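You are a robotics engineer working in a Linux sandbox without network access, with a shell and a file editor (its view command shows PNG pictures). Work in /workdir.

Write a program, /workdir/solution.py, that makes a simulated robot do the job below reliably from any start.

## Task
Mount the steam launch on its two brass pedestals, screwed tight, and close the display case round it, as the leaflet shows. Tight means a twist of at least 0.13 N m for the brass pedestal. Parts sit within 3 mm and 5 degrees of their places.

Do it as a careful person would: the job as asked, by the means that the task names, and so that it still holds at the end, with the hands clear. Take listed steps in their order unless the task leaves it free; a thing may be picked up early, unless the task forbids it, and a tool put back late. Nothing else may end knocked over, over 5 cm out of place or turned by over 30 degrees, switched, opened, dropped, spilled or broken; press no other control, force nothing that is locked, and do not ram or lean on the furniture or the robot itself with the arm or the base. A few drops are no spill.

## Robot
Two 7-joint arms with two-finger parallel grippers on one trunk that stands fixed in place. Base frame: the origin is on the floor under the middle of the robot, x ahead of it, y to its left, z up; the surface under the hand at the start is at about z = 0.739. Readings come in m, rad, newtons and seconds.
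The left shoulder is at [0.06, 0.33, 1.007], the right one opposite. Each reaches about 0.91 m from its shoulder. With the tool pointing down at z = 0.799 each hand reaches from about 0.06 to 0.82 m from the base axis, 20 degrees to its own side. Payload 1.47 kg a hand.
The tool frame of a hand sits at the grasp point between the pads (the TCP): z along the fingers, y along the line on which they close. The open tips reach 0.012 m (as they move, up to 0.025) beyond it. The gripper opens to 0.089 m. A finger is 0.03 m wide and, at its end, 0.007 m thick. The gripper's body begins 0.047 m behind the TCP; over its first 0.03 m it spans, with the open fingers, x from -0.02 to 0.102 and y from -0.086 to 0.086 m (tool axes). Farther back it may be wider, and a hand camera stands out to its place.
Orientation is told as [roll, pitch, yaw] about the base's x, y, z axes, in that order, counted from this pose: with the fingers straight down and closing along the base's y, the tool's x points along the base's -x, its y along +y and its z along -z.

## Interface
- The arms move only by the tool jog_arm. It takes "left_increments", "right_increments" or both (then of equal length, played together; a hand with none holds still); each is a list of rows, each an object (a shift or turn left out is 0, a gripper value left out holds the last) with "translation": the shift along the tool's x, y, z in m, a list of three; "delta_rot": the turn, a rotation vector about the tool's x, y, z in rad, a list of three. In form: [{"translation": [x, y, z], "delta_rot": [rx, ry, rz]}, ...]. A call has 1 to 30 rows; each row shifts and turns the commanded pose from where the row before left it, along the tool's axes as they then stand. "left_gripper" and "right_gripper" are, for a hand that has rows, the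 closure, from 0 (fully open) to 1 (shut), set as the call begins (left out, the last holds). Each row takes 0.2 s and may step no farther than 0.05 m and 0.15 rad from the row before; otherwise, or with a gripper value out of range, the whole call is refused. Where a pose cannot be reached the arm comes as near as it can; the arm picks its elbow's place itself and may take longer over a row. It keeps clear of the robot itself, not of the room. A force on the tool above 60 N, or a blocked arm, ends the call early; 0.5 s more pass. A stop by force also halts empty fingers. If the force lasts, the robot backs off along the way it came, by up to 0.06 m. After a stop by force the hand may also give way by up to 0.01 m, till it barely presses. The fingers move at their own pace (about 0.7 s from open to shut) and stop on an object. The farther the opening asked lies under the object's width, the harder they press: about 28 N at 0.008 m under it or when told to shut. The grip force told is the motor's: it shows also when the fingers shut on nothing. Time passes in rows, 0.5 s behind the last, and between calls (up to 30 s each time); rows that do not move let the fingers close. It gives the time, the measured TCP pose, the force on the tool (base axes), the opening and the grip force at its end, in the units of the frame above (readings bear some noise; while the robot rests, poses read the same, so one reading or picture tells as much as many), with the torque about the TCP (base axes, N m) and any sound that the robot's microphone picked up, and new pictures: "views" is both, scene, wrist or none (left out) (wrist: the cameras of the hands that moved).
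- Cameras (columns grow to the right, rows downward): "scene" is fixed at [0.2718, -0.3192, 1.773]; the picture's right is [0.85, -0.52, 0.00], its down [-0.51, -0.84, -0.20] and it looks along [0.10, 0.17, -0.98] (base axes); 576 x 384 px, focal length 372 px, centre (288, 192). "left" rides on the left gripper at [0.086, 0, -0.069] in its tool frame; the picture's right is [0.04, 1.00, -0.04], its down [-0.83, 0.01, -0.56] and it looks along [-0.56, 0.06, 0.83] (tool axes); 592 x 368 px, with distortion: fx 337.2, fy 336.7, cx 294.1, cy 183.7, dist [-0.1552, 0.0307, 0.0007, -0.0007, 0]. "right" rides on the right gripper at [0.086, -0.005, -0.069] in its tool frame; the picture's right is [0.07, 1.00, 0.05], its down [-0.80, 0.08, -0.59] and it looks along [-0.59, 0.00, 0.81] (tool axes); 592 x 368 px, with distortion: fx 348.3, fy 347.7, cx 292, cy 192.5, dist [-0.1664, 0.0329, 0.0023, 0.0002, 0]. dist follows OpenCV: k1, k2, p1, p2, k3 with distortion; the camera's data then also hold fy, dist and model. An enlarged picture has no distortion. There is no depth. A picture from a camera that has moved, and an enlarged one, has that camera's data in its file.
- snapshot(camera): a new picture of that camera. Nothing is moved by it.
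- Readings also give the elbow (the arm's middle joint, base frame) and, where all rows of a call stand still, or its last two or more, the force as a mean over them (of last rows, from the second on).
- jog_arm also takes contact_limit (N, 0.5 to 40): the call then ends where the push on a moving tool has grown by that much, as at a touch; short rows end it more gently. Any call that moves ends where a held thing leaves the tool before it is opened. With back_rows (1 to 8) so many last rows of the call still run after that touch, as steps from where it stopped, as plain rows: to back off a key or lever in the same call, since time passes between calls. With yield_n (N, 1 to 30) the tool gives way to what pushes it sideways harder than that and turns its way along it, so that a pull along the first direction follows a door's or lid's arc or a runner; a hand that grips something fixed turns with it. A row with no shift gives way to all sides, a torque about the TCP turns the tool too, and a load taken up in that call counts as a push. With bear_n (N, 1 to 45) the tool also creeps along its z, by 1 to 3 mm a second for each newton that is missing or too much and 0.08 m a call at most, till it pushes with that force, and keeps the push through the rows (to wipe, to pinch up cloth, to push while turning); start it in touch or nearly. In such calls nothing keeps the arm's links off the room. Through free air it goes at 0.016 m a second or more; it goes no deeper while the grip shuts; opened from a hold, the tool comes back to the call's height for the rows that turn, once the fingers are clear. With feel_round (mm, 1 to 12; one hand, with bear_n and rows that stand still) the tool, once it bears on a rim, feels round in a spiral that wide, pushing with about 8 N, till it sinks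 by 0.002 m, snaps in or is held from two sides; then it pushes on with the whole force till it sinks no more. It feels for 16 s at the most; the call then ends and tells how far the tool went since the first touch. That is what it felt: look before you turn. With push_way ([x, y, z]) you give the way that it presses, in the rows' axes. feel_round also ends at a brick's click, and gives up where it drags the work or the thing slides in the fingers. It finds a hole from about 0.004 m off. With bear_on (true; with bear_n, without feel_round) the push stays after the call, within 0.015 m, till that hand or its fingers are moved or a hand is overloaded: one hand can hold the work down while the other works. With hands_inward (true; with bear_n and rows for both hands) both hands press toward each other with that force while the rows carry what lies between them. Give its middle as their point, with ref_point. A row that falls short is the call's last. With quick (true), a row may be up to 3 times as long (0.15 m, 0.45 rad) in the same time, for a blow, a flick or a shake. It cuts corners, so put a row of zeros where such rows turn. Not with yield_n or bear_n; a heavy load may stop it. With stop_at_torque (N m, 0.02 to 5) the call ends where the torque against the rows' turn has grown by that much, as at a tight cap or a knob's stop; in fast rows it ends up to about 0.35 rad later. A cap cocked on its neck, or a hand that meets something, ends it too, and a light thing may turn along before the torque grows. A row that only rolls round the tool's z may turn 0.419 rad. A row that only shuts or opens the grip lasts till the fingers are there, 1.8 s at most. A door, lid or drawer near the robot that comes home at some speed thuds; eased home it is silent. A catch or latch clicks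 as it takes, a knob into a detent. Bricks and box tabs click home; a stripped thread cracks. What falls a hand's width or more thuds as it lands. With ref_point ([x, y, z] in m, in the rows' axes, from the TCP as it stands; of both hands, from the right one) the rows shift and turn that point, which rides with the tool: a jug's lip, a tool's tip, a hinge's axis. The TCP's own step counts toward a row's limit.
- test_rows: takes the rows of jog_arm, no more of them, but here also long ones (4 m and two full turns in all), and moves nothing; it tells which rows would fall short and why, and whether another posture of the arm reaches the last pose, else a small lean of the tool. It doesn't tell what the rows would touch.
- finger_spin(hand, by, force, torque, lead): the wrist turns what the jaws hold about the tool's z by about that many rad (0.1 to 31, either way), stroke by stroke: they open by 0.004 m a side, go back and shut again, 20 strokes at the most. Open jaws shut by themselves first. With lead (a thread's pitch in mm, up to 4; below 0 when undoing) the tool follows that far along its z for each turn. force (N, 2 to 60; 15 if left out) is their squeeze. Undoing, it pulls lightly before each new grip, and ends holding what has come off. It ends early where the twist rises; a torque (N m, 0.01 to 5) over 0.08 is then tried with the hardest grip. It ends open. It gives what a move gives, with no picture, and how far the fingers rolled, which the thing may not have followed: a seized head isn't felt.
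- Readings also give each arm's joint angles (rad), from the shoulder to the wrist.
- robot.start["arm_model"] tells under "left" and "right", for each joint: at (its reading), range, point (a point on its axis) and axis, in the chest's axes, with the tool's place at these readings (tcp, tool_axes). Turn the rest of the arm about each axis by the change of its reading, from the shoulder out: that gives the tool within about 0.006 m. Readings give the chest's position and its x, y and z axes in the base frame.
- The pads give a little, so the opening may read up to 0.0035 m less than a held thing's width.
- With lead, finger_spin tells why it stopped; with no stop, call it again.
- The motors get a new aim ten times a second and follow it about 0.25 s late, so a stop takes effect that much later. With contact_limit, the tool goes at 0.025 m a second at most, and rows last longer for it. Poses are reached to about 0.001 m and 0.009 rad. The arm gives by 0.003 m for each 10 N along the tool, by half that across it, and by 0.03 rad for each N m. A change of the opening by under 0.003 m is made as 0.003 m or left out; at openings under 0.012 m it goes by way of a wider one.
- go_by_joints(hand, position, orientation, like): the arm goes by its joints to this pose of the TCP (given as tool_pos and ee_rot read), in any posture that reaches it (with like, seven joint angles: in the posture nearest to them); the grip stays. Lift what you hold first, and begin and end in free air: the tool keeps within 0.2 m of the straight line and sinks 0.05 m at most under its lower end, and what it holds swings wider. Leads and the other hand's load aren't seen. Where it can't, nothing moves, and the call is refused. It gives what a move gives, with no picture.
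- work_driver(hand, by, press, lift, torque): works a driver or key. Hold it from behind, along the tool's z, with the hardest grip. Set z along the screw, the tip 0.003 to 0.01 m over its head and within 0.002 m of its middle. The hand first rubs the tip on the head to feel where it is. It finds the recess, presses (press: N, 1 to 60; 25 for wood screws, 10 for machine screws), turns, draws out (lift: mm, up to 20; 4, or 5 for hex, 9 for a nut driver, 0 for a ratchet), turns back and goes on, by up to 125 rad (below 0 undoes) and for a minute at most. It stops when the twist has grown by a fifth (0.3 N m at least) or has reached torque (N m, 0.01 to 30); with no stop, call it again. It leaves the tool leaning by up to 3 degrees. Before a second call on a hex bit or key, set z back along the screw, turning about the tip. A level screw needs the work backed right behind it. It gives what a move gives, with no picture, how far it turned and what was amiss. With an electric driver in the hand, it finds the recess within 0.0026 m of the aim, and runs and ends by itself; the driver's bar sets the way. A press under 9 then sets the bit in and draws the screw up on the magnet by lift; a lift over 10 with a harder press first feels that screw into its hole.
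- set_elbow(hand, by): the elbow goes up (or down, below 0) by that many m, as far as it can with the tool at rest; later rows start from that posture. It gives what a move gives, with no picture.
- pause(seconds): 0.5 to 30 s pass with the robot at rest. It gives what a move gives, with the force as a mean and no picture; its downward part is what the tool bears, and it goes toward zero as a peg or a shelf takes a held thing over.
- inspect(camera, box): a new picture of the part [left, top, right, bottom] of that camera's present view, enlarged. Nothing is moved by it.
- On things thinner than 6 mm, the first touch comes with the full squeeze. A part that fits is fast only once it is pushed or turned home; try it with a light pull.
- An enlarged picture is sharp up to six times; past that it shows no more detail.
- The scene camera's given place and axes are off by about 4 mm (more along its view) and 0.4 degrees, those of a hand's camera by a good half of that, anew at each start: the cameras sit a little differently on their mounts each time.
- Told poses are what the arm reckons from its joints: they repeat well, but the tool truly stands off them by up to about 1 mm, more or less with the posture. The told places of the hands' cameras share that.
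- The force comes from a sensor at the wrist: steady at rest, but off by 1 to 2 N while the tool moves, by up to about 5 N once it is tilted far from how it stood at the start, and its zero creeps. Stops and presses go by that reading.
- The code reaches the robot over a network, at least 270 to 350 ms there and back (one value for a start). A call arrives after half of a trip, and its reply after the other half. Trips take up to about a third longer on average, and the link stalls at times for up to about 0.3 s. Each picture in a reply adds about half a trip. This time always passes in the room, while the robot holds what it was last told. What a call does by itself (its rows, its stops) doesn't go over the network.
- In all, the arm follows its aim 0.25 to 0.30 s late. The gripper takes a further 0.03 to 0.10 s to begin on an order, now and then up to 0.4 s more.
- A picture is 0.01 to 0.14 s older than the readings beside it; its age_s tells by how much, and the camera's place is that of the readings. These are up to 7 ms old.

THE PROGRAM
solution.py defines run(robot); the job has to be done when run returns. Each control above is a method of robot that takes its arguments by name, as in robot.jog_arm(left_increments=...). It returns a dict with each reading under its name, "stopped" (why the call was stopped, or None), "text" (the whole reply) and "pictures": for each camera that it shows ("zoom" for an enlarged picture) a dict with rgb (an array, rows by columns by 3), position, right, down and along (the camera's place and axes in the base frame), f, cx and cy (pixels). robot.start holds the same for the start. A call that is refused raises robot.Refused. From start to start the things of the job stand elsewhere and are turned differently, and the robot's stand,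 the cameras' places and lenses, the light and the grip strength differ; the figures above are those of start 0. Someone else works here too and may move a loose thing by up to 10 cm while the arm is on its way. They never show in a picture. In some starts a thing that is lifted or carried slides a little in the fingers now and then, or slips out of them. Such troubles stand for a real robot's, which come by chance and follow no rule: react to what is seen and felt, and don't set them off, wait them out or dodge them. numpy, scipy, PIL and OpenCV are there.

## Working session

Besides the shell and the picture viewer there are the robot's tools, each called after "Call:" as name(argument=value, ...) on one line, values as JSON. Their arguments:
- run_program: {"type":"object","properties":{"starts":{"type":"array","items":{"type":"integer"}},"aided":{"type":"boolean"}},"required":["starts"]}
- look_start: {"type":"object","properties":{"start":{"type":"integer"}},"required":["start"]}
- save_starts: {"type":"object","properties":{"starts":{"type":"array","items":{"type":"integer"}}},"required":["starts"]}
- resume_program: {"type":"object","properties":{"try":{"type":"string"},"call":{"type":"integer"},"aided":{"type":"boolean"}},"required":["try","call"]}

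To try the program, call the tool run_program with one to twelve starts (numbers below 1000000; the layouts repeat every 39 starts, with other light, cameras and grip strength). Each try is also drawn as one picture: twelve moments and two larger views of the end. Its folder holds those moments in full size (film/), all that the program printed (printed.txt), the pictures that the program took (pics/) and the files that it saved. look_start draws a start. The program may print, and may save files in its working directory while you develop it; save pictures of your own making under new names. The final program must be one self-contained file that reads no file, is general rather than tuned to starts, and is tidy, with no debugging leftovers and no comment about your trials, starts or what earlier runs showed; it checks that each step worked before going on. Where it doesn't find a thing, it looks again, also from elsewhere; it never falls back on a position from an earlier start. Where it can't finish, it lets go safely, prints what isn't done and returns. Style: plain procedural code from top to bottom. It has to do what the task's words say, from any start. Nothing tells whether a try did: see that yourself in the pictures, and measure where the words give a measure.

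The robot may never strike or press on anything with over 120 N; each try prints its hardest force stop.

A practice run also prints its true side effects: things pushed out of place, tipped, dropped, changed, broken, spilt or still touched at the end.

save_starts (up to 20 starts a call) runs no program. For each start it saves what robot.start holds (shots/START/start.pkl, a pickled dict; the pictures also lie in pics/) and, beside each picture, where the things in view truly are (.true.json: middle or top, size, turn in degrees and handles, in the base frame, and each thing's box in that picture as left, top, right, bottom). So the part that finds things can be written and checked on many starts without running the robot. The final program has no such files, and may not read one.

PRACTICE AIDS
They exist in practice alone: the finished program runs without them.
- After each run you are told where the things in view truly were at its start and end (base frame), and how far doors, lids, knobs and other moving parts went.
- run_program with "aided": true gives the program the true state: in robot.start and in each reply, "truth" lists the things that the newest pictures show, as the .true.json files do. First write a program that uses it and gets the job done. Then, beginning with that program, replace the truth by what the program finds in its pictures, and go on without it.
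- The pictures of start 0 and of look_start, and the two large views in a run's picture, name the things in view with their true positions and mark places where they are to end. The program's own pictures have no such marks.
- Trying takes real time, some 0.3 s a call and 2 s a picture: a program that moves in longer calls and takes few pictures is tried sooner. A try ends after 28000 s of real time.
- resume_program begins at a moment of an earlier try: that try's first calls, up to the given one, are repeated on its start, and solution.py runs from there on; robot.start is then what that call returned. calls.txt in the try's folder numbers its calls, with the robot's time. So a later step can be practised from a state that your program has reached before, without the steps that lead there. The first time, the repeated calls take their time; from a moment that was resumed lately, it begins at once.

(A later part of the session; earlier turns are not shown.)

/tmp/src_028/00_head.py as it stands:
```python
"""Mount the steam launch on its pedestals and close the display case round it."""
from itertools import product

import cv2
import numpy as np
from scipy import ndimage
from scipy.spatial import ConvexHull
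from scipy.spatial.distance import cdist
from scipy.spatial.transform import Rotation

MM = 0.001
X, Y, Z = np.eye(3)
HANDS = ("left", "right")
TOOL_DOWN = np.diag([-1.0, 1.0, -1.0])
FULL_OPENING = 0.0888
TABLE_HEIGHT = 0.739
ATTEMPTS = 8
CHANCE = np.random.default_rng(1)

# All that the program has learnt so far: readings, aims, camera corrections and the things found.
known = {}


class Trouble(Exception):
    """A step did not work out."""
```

```bash
cd /workdir/dev && wc -l src/*.py && cat src/00_head.py src/10_geom.py src/20_arm.py
```

```text
    27 src/00_head.py
    71 src/10_geom.py
   199 src/20_arm.py
    67 src/30_solids.py
   138 src/35_things.py
    92 src/40_camera.py
   136 src/45_colour.py
   115 src/50_fit.py
   140 src/55_glass.py
   242 src/60_plan.py
   118 src/65_grips.py
   224 src/70_find.py
   130 src/80_handle.py
   208 src/82_pedestal.py
   135 src/84_case.py
    42 src/90_job.py
    21 src/99_run.py
  2105 total
"""Mount the steam launch on its pedestals and close the display case round it."""
from itertools import permutations, product

import cv2
import numpy as np
from scipy import ndimage
from scipy.spatial import ConvexHull
from scipy.spatial.distance import cdist
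from scipy.spatial.transform import Rotation

MM = 0.001
X, Y, Z = np.eye(3)
HANDS = ("left", "right")
TOOL_DOWN = np.diag([-1.0, 1.0, -1.0])
FULL_OPENING = 0.0888
TABLE_HEIGHT = 0.739
ATTEMPTS = 8
CHANCE = np.random.default_rng(1)

# All that the program has learnt so far: readings, aims, camera corrections and the things found.
known = {}


class Trouble(Exception):
    """A step did not work out."""


# ---------------------------------------------------------------- geometry

def unit(v):
    v = np.asarray(v, float)
    return v / np.maximum(np.linalg.norm(v, axis=-1, keepdims=True), 1e-12)


def pose(rotation, position):
    out = np.zeros(np.shape(position)[:-1] + (4, 4))
    out[..., :3, :3], out[..., :3, 3], out[..., 3, 3] = rotation, position, 1
    return out


def shift(v):
    return pose(np.eye(3), v)


def turn(vector):
    return pose(cv2.Rodrigues(np.array(vector, float))[0], (0, 0, 0))


def turn_about(point, vector):
    return shift(point) @ turn(vector) @ shift(-np.asarray(point))


def nudge(values):
    """Poses from rows of a shift and a rotation vector."""
    values = np.array(values, float)
    rotations = Rotation.from_rotvec(values[..., 3:].reshape(-1, 3)).as_matrix()
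    return pose(rotations.reshape(values.shape[:-1] + (3, 3)), values[..., :3])


def inverse(frame):
    return pose(frame[:3, :3].T, -frame[:3, :3].T @ frame[:3, 3])


def carry(frame, points):
    return np.asarray(points) @ frame[:3, :3].T + frame[:3, 3]


def turn_of(frame):
    return Rotation.from_matrix(frame[:3, :3]).as_rotvec()


def heading(v):
    return np.arctan2(v[1], v[0])


def level(angle):
    return np.array([np.cos(angle), np.sin(angle), 0.0])


def wrap(angle):
    return (angle + np.pi) % (2 * np.pi) - np.pi


def angle_between(a, b):
    return np.arctan2(np.linalg.norm(np.cross(a, b)), np.dot(a, b))


def apart(a, b):
    """Distance and angle between two poses."""
    return np.linalg.norm(a[:3, 3] - b[:3, 3]), np.linalg.norm(turn_of(inverse(a) @ b))


def between(a, b, share):
    out = a @ turn(share * turn_of(inverse(a) @ b))
    out[:3, 3] += share * (b[:3, 3] - a[:3, 3])
    return out


# ---------------------------------------------------------------- the arms

def measure_arm(start, hand):
    """The arm's joints, tool and link lengths with all joints at zero, in the base frame."""
    model = start["arm_model"][hand]
    moved = shift(start["chest position"])
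    points, axes = [], []
    for point, axis, at in zip(model["point"], model["axis"], model["at"]):
        points.append(carry(moved, point))
        axes.append(moved[:3, :3] @ unit(axis))
        moved = moved @ turn_about(point, -at * unit(axis))
    tool = moved @ pose(Rotation.from_matrix(np.transpose(model["tool_axes"])).as_matrix(), model["tcp"])
    return {"points": np.array(points), "axes": np.array(axes), "tool": tool, "range": np.array(model["range"]),
            "upper": points[3] - points[1], "fore": points[5] - points[3], "wrist": tool[:3, 3] - points[5]}


def arm_at(hand, joints):
    """Elbow, wrist and tool pose at these joint angles."""
    arm = known["arm"][hand]
    moved, places = np.eye(4), []
    for point, axis, angle in zip(arm["points"], arm["axes"], joints):
        places.append(carry(moved, point))
        moved = moved @ turn_about(point, angle * axis)
    return places[3], places[5], moved @ arm["tool"]


def postures(hand, tools):
    """For each tool pose, with the elbow up: joint angles, reach to spare, elbow and wrist."""
    arm = known["arm"][hand]
    tools = np.reshape(tools, (-1, 4, 4))
    shoulder = arm["points"][1]
    upper, fore = np.linalg.norm(arm["upper"]), np.linalg.norm(arm["fore"])
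    upper_lean, fore_lean = (np.arctan2(arm[link][0], arm[link][2]) for link in ("upper", "fore"))
    along = tools[:, :3, 2]
    heel = tools[:, :3, 3] - arm["wrist"][2] * along - shoulder
    forearm = unit(heel * (1, 1, 0))
    for _ in range(10):
        hinge = unit(np.cross(forearm, along))
        inward = np.cross(hinge, along)
        wrist = heel - arm["wrist"][0] * inward
        span = np.linalg.norm(wrist, axis=1)
        outward = unit(wrist * (1, 1, 0))
        slope = np.arccos(wrist[:, 2] / span)
        upper_slope = slope - np.arccos(np.clip((upper ** 2 + span ** 2 - fore ** 2) / (2 * upper * span), -1, 1))
        fore_slope = slope + np.arccos(np.clip((fore ** 2 + span ** 2 - upper ** 2) / (2 * fore * span), -1, 1))
        pitch = (fore_slope - fore_lean)[:, None]
        forearm = np.sin(pitch) * outward + np.cos(pitch) * Z
    side = np.cross(Z, outward)

    def signed(a, b, axis):
        return np.arctan2(np.sum(np.cross(a, b) * axis, 1), np.sum(a * b, 1))

    joints = np.stack([np.arctan2(outward[:, 1], outward[:, 0]), upper_slope - upper_lean, 0 * span,
                       pitch[:, 0] - upper_slope + upper_lean, signed(side, hinge, forearm),
                       signed(forearm, along, hinge), signed(-inward, tools[:, :3, 0], along)], 1)
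    joints *= np.sign(arm["axes"].sum(1))
    elbow = upper * (np.sin(upper_slope)[:, None] * outward + np.cos(upper_slope)[:, None] * Z)
    return joints, upper + fore - span, elbow + shoulder, wrist + shoulder


def act(control, **arguments):
    reply = getattr(known["robot"], control)(**arguments)
    known["reading"].update(reply)
    for hand, (name, grip) in known["held"].items():
        known["at"][name] = tool_pose(hand) @ grip
    for name, seat in known["mounted"].items():
        known["at"][name] = known["at"]["base"] @ seat
    return reply


def tool_pose(hand):
    reading = known["reading"]
    return pose(Rotation.from_euler("xyz", reading[hand + "_ee_rot"]).as_matrix() @ TOOL_DOWN,
                reading[hand + "_tool_pos"])


def shoulder_of(hand):
    return known["arm"][hand]["points"][1]


def joints_of(hand):
    return np.array(known["reading"][hand + "_joint angles"])


def opening(hand):
    return known["reading"][hand + "_grip_width"]


def force(hand):
    return np.array(known["reading"][hand + "_contact_force"])


def twist(hand):
    return known["reading"][hand + "_wrist_torque"][2]


def follow(hand, path, width=None, **options):
    """Send one row for each pose of the path. True if nothing stopped it."""
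    if width is not None:
        options[hand + "_gripper"] = float(np.clip(1 - width / FULL_OPENING, 0, 1))
    for first in range(0, len(path), 30):
        rows = []
        for goal in path[first:first + 30]:
            step = inverse(known["aim"][hand]) @ goal
            rows.append({"translation": step[:3, 3].round(7).tolist(), "delta_rot": turn_of(step).round(7).tolist()})
            known["aim"][hand] = goal
        reply = act("jog_arm", **{hand + "_increments": rows}, **options)
        stopped = reply["stopped"] or "out of reach" in reply["text"]
        if stopped:
            known["aim"][hand] = tool_pose(hand)
        if hand in known["held"] and opening(hand) < 0.4 * known["width"][hand]:
            name = known["held"].pop(hand)[0]
            known["lost"].add(name)
            raise Trouble(f"the {name} slipped out of the fingers")
        if stopped:
            return False
    return True


def line(a, b, step=0.04, swing=0.13):
    distance, angle = apart(a, b)
    count = max(1, int(np.ceil(max(distance / step, angle / swing))))
    return [between(a, b, (i + 1) / count) for i in range(count)]


def move(hand, goal, step=0.04, swing=0.13, **options):
    return follow(hand, line(known["aim"][hand], goal, step, swing), **options)


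def steady(hand, share):
    """The motors move in small steps, so a single reading tells only roughly where the tool is aimed."""
    known["aim"][hand] = between(known["aim"][hand], tool_pose(hand), share)


def glide(hand, goal, step=0.03):
    """Go straight to a goal in free air."""
    if not move(hand, goal, step):
        raise Trouble(f"the {hand} hand was stopped on its way")
    steady(hand, 0.4)


def raised(frame, height):
    return shift(height * Z) @ frame


def lift(hand, height, step=0.012):
    return move(hand, raised(known["aim"][hand], height), step)


def press(hand, newtons, idle, most=0.012):
    """Push down, by the most at most, till the upward force is that much over its idle reading. True if it is."""
    floor = known["aim"][hand][2, 3] - most
    while (missing := newtons - force(hand)[2] + idle) > 0 and known["aim"][hand][2, 3] > floor:
        if not lift(hand, -np.clip(0.4 * missing, 1.2, 3) * MM, 0.0015):
            raise Trouble(f"the {hand} hand could not press on")
    return missing <= 0


def lower(hand, depth, newtons, step=0.004):
    """Go straight down by the depth or till the tool rests on something. True if it went all the way."""
    idle, goal = force(hand)[2], raised(known["aim"][hand], -depth)
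    while known["aim"][hand][2, 3] > goal[2, 3] and not move(hand, goal, step, contact_limit=newtons):
        if "row's line" not in known["reading"]["text"]:
            raise Trouble(f"the {hand} hand was stopped on its way down")
        height = tool_pose(hand)[2, 3]
        known["aim"][hand] = raised(goal, height - goal[2, 3])
        if press(hand, newtons, idle, (1.5 + 0.4 * newtons) * MM) or tool_pose(hand)[2, 3] > height - MM:
            return False
    return True


def relieve(hand):
    """Stop pushing down."""
    if (give := tool_pose(hand)[2, 3] - known["aim"][hand][2, 3]) > MM:
        lift(hand, give)


def set_fingers(hand, width):
    follow(hand, [known["aim"][hand]] * 2, width)


def camera_pose(picture):
    axes = np.transpose([picture["right"], picture["down"], picture["along"]])
    return pose(Rotation.from_matrix(axes).as_matrix(), picture["position"])


def wake(robot):
    start = robot.start
    known.clear()
    known.update(robot=robot, reading=dict(start), lens=start["pictures"], size=1.01,
                 at={}, held={}, width={}, taken={}, mounted={}, lost=set(), felt={}, parked={},
                 tried=[], side={}, via=set(),
                 done=[],  # DEV
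                 fix={camera: np.zeros(7) for camera in start["pictures"]},
                 arm={hand: measure_arm(start, hand) for hand in HANDS})
    known["aim"] = {hand: tool_pose(hand) for hand in HANDS}
    known["mount"] = {hand: inverse(tool_pose(hand)) @ camera_pose(start["pictures"][hand]) for hand in HANDS}
```

```bash
cd /workdir/dev && cat src/30_solids.py src/35_things.py src/40_camera.py
```

```text
# ---------------------------------------------------------------- shapes

def hull_planes(points):
    return np.unique(ConvexHull(np.reshape(points, (-1, 3))).equations.round(7), axis=0)


def loft(rings, paint, convex=True):
    """A solid through anticlockwise rings of points (mm): its edges, faces and convex pieces."""
    rings = np.array(rings, float) * MM
    ahead = np.roll(rings, -1, 1)
    areas = np.cross(ahead[1:] - rings[:-1], rings[1:] - ahead[:-1]) / 2
    sides = unit(areas)
    caps = [unit(np.cross(rings[i], ahead[i]).sum(0)) * np.ones_like(rings[:1]) for i in (0, -1)]
    faces = np.concatenate([-caps[0], sides, caps[1]])
    round_edges = np.stack([rings, ahead, faces[1:], faces[:-1]], 2).reshape(-1, 4, 3)
    up_edges = np.stack([rings[:-1], rings[1:], np.roll(sides, 1, 1), sides], 2).reshape(-1, 4, 3)
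    pieces = [rings] if convex else [rings[i:i + 2] for i in range(len(rings) - 1)]
    return {"rings": rings, "edges": np.concatenate([round_edges, up_edges]), "paint": paint,
            "pieces": [hull_planes(piece) for piece in pieces]}


def prism(outline, low, high, paint):
    outline = np.array(outline, float)
    if cv2.contourArea(outline.astype(np.float32), True) < 0:
        outline = outline[::-1]
    return loft([[(x, y, z) for x, y in outline] for z in (low, high)], paint)


def block(xs, ys, zs, paint):
    return prism([(xs[0], ys[0]), (xs[1], ys[0]), (xs[1], ys[1]), (xs[0], ys[1])], *zs, paint)


def slab(half_length, half_width, low, high, paint):
    return block((-half_length, half_length), (-half_width, half_width), (low, high), paint)


def turned(x, profile, paint, sides=24, convex=True):
    """A solid of revolution about an upright axis at x; the profile lists (radius, height)."""
    angles = (np.arange(sides) + 0.5) * 2 * np.pi / sides
    return loft([[(x + r * np.cos(a), r * np.sin(a), z) for a in angles] for r, z in profile], paint, convex)


def hidden(eye, points, pieces):
    """Which points lie behind or within one of the convex pieces, as seen from the eye."""
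    out = np.zeros(len(points), bool)
    for planes in pieces:
        at_eye = planes[:, :3] @ eye + planes[:, 3] + 0.05 * MM
        slope = (points - eye) @ planes[:, :3].T
        share = -at_eye / np.where(slope == 0, 1e-12, slope)
        enters = np.where(slope < 0, share, 0).max(1)
        leaves = np.where(slope >= 0, share, 1).min(1)
        out |= np.maximum(enters, 0) < np.minimum(leaves, 1)
    return out


def tip_length(width):
    """How far the finger tips reach beyond the TCP at this opening."""
    return np.sqrt(0.055 ** 2 - (width / 2 - 0.009) ** 2) - 0.0297


def finger_corners(width):
    """The corners of each finger, a little oversize, in the tool's frame."""
    gap, tip = width / 2 / MM - 1.5, tip_length(width) / MM + 2
    return MM * np.array([[(x, side * (gap + y), tip - z) for x in (-18, 18) for y, z in
                           ((0, 0), (10, 0), (22, 25), (48, 55), (48, 80), (0, 80))] for side in (-1, 1)])


# The kit's parts in mm at nominal size; known["size"] scales them all alike.
# Base: x along its length, name plate toward -y. Launch: x toward the bow. z is up and 0 at the bottom.
FLOOR, POST_TOP, POST_X, POST_Y, STUD_X, STUD_TOP = 20.8, 132.7, 127.06, 49.32, 42.6, 30.2
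FOOT_RADIUS, FOOT_HEIGHT, PEDESTAL_HEIGHT = 12.35, 10.5, 30.45
KEEL, DECK, BEAM, ROOF, FUNNEL_X = 13.5, 41.2, 45.0, 57.7, 9.45
PANE_LENGTH, PANE_HEIGHT, PANE_THICKNESS = {"short pane": 89.95, "long pane": 245.4}, 110.9, 2.88
LID_TOP, LID_REBATE, KNOB_RADIUS, KNOB_TOP = 11.2, 6.5, 10.4, 31.3
BOARD_THICKNESS = 11.5
PITCH, FLAT = 0.8 * MM, np.pi / 6
PEDESTALS = {"pedestal 1": 1, "pedestal 2": -1}
RACK = {"long pane 1": (20, 282, 3.7), "long pane 2": (20, 316.5, 3.7),
        "short pane 1": (85.5, 202.5, 3.7), "short pane 2": (85.5, 236.5, 3.7)}
WALL = 630


def base_shape():
    half, groove, back = 7.63, 1.67, 3.83
    post = [(half, half), (-half, half), (-half, groove), (-back, groove), (-back, -groove), (-half, -groove),
            (-half, -half), (-groove, -half), (-groove, -back), (groove, -back), (groove, -half), (half, -half)]
    return ([slab(144, 66.3, 0, 8.4, "mahogany"), slab(138.6, 60.6, 8.4, FLOOR, "mahogany")]
            + [prism([(i * (POST_X + x), j * (POST_Y + y)) for x, y in post], FLOOR, POST_TOP, "mahogany")
               for i in (-1, 1) for j in (-1, 1)]
            + [turned(i * STUD_X, [(2.4, FLOOR), (2.4, STUD_TOP - 1.4), (1.45, STUD_TOP)], "steel", 16)
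               for i in (-1, 1)])


def pedestal_shape():
    neck = [(8.55, 11.45), (5.68, 15.25), (5.12, 21), (6.17, 25.8), (7.6, 27.5), (7.6, PEDESTAL_HEIGHT)]
    return [turned(0, [(FOOT_RADIUS, 0), (FOOT_RADIUS, FOOT_HEIGHT), (11.4, 11.45)], "brass", 12),
            turned(0, neck, "brass", convex=False),
            turned(0, [(3.8, PEDESTAL_HEIGHT - 1), (3.8, PEDESTAL_HEIGHT)], "brass", 16)]


def launch_shape():
    along = [-1, -.98, -.93, -.84, -.72, -.55, -.3, 0, .25, .45, .62, .78, .9, .97, 1]
    breadth = [1.7, 6.4, 11.3, 15.65, 18.9, 21.3, 22.4, 22.5, 22.1, 20.65, 17.9, 13.5, 8.35, 3.6, 0.3]
    along, breadth = np.r_[along, along[::-1]], np.r_[np.negative(breadth), breadth[::-1]]
    lines = [np.c_[along * np.where(along < 0, stern, bow), breadth * share, np.full(len(along), z)]
             for stern, bow, share, z in ((73, 82, 0.2, 15.9), (80, 88, 0.62, 20), (87.9, 91.9, 0.86, 27.3),
                                          (95.2, 95.2, 1, DECK))]
    return [loft(lines[:3], "green"), dict(loft(lines[2:], "white"), top="deck"),
            block((-75.8, 79.4), (-3.2, 3.2), (KEEL, 17), "green"),
            block((-62.3, -17.3), (-12.9, 12.9), (DECK, 56.1), "cabin"),
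            block((-64.3, -15.25), (-14.45, 14.45), (56.1, ROOF), "white"),
            block((-9, 26.15), (-8.1, 8.1), (DECK, 48.1), "white"),
            block((45.55, 60.4), (-7.25, 7.25), (DECK, 44.4), "mahogany"),
            turned(FUNNEL_X, [(4.8, 48.1), (4.8, 73), (6.2, 76.8)], "brass", 16, convex=False),
            turned(77.8, [(2, DECK), (2, 47.3)], "brass", 8),
            *(turned(i * STUD_X, [(0.6, 0), (1.6, 2.5), (1.6, KEEL)], "brass", 8) for i in (-1, 1))]


def lid_shape():
    knob = [(8.3, LID_TOP), (8.3, 13), (4, 15.5), (4, 21), (KNOB_RADIUS, 22.6), (KNOB_RADIUS, 29.8), (8.9, KNOB_TOP)]
    bars = [block((-140.2, 140.2), (i * 43.4, i * 62.5), (0, LID_TOP), "mahogany") for i in (-1, 1)]
    bars += [block(xs, (-62.5, 62.5), (0, LID_TOP), "mahogany")
             for xs in ((-140.2, -121.2), (-11.4, 11.4), (121.2, 140.2))]
    return [dict(slab(140.2, 62.5, 0, LID_TOP, "mahogany"), pieces=[bar["pieces"][0] for bar in bars]),
            turned(0, knob, "brass", convex=False),
            *(block((i * 11.4, i * 121.2), (-43.4, 43.4), (LID_TOP - 0.1, LID_TOP + 0.1), "window") for i in (-1, 1))]


def board_shape():
    return [slab(156.4, 369.5, -BOARD_THICKNESS, 0, "felt"), block((-97.5, -75), (0, 112), (0, 20.5), "oak"),
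            block((-69, -47), (272, 324), (0, 14), "oak"), block((84, 106), (272, 324), (0, 14), "oak"),
            block((56, 114), (193, 245), (0, 14), "oak")]


def surroundings_shape():
    """Round the board: the table, the spaces in which the leaflet and the laundry may stand, and the wall."""
    leaflet = [[(x, -340, z), (480, -340, z), (480, 340, z), (x, 340, z)] for x, z in ((170, -12), (275, 260))]
    return [block((-260, 900), (-900, 900), (-60, -BOARD_THICKNESS), "table"), loft(leaflet, "white"),
            block((-100, 600), (395, 900), (-12, 90), "white"),
            block((-1000, 900), (-900, -WALL), (-60, 1200), "wall")]


SURROUNDINGS = surroundings_shape()
SHAPES = {"base": base_shape(), "pedestal": pedestal_shape(), "launch": launch_shape(), "lid": lid_shape(),
          "board": board_shape(),
          **{kind + part: [slab(length / 2, PANE_THICKNESS / 2, low, PANE_HEIGHT, "glass")]
             for kind, length in PANE_LENGTH.items() for part, low in (("", 0), (" rim", PANE_HEIGHT - 0.01))}}


def kind_of(name):
    return name.rstrip(" 12")


def shape_of(name):
    return SHAPES[kind_of(name)]


def corners_of(name):
    return np.concatenate([solid["rings"].reshape(-1, 3) for solid in shape_of(name)]) * known["size"]


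def sized(millimetres):
    return np.asarray(millimetres, float) * MM * known["size"]


def spot(frame, millimetres):
    """A point of a part, given in its nominal mm, in the base frame."""
    return carry(frame, sized(millimetres))


def place(frame, points):
    """Points of a shape, at the parts' present size, in the base frame."""
    return carry(frame, np.asarray(points) * known["size"])


def middle_of(name):
    corners = corners_of(name)
    return carry(known["at"][name], (corners.min(0) + corners.max(0)) / 2)


def things_but(*names, view=None):
    """Shapes and frames of the other things; with a view, what was held is where it was then."""
    frames = {**known["at"], **(view or {}).get("held", {})}
    return [(shape_of(name), frame) for name, frame in frames.items() if name not in names]




def in_base(x, y, z, yaw=0.0):
    return known["at"]["base"] @ shift(sized((x, y, z))) @ turn(yaw * Z)


def rack_slot(name):
    return known["at"]["board"] @ shift(sized(RACK[name]))


def slot_frames(name, side):
    """The two ways round in which a pane can stand on that side of the case."""
    if "short" in name:
        return [in_base(side * POST_X, 0, FLOOR, yaw) for yaw in (np.pi / 2, -np.pi / 2)]
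    return [in_base(0, side * POST_Y, FLOOR, yaw) for yaw in (0, np.pi)]


def in_slot(name, side):
    return any(np.all(np.less(apart(frame, known["at"][name]), (0.003, 0.03))) for frame in slot_frames(name, side))
# ---------------------------------------------------------------- cameras

def as_view(picture, camera):
    view = {"rgb": picture["rgb"], "camera": camera, "told": camera_pose(picture),
            "focal": np.array([picture["f"], picture.get("fy", picture["f"])]),
            "centre": np.array([picture["cx"], picture["cy"]]) - 0.5, "dist": picture.get("dist"),
            "held": {name: known["at"][name] for name, _ in known["held"].values()}}
    if camera in HANDS:
        view.update(tool=view["told"] @ inverse(known["mount"][camera]), width=opening(camera))
    return view


def eye_of(view):
    return view["told"] @ nudge(known["fix"][view["camera"]][:6])


def focal_of(view):
    return view["focal"] * (1 + known["fix"][view["camera"]][6])


def through_lens(view, local):
    """Pixels of points that are given in the camera's frame."""
    flat = local[..., :2] / np.maximum(local[..., 2:], 0.01)
    if view["dist"] is not None:
        k1, k2, p1, p2 = view["dist"][:4]
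        x, y = flat[..., 0], flat[..., 1]
        r2 = np.minimum(x * x + y * y, 4)
        radial = 1 + k1 * r2 + k2 * r2 * r2
        flat = np.stack([x * radial + 2 * p1 * x * y + p2 * (r2 + 2 * x * x),
                         y * radial + p1 * (r2 + 2 * y * y) + 2 * p2 * x * y], -1)
    return np.where(local[..., 2:] > 0.01, flat * focal_of(view) + view["centre"], -1e4)


def project(view, points):
    return through_lens(view, carry(inverse(eye_of(view)), points))


def rays(view, pixels):
    flat = (np.reshape(pixels, (-1, 2)) - view["centre"]) / focal_of(view)
    if view["dist"] is not None:
        flat = cv2.undistortPointsIter(flat[:, None], np.eye(3), np.array(view["dist"], float), None, None,
                                       (cv2.TERM_CRITERIA_COUNT, 30, 0))[:, 0]
    return unit(np.c_[flat, np.ones(len(flat))]) @ eye_of(view)[:3, :3].T


def in_frame(view, pixels, margin=2):
    height, width = view["rgb"].shape[:2]
    return np.all((pixels >= margin) & (pixels <= np.array([width, height]) - 1 - margin), -1)


def sample(image, pixels):
    flat = np.reshape(pixels, (-1, pixels.shape[-2], 2)).astype(np.float32)
    parts = [cv2.remap(image, flat[i:i + 30000], None, cv2.INTER_LINEAR, borderMode=cv2.BORDER_REPLICATE)
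             for i in range(0, len(flat), 30000)]
    return np.concatenate(parts).reshape(pixels.shape[:-1] + image.shape[2:])


def behind_fingers(view, points):
    if "tool" not in view:
        return np.zeros(len(points), bool)
    if "fingers" not in view:
        view["fingers"] = [hull_planes(finger) for finger in finger_corners(view["width"])]
    to_tool = inverse(view["tool"])
    return hidden(carry(to_tool, eye_of(view)[:3, 3]), carry(to_tool, points), view["fingers"])


def foreseen_view(camera):
    """The camera's present view, without a new picture."""
    view = as_view(known["lens"][camera], camera)
    if camera in HANDS:
        view.update(tool=tool_pose(camera), told=tool_pose(camera) @ known["mount"][camera])
    return view


def snapshot(camera):
    return as_view(act("snapshot", camera=camera)["pictures"][camera], camera)


def close_up(camera, points, margin=0.01):
    """An enlarged picture of the points with a margin (m) round them."""
    view = foreseen_view(camera)
    points = np.reshape(points, (-1, 3))
    pixels = project(view, points)
    size = np.array(view["rgb"].shape[1::-1])
    border = margin * view["focal"][0] / np.linalg.norm(points - view["told"][:3, 3], axis=1).min()
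    low, high = np.clip(pixels.min(0) - border, 0, size), np.clip(pixels.max(0) + border, 0, size)
    half = np.maximum((high - low) / 2, size / 14)
    middle = np.clip((low + high) / 2, half, size - half)
    box = [int(round(edge)) for edge in (*(middle - half), *(middle + half))]
    return as_view(act("inspect", camera=camera, box=box)["pictures"]["zoom"], camera)
```

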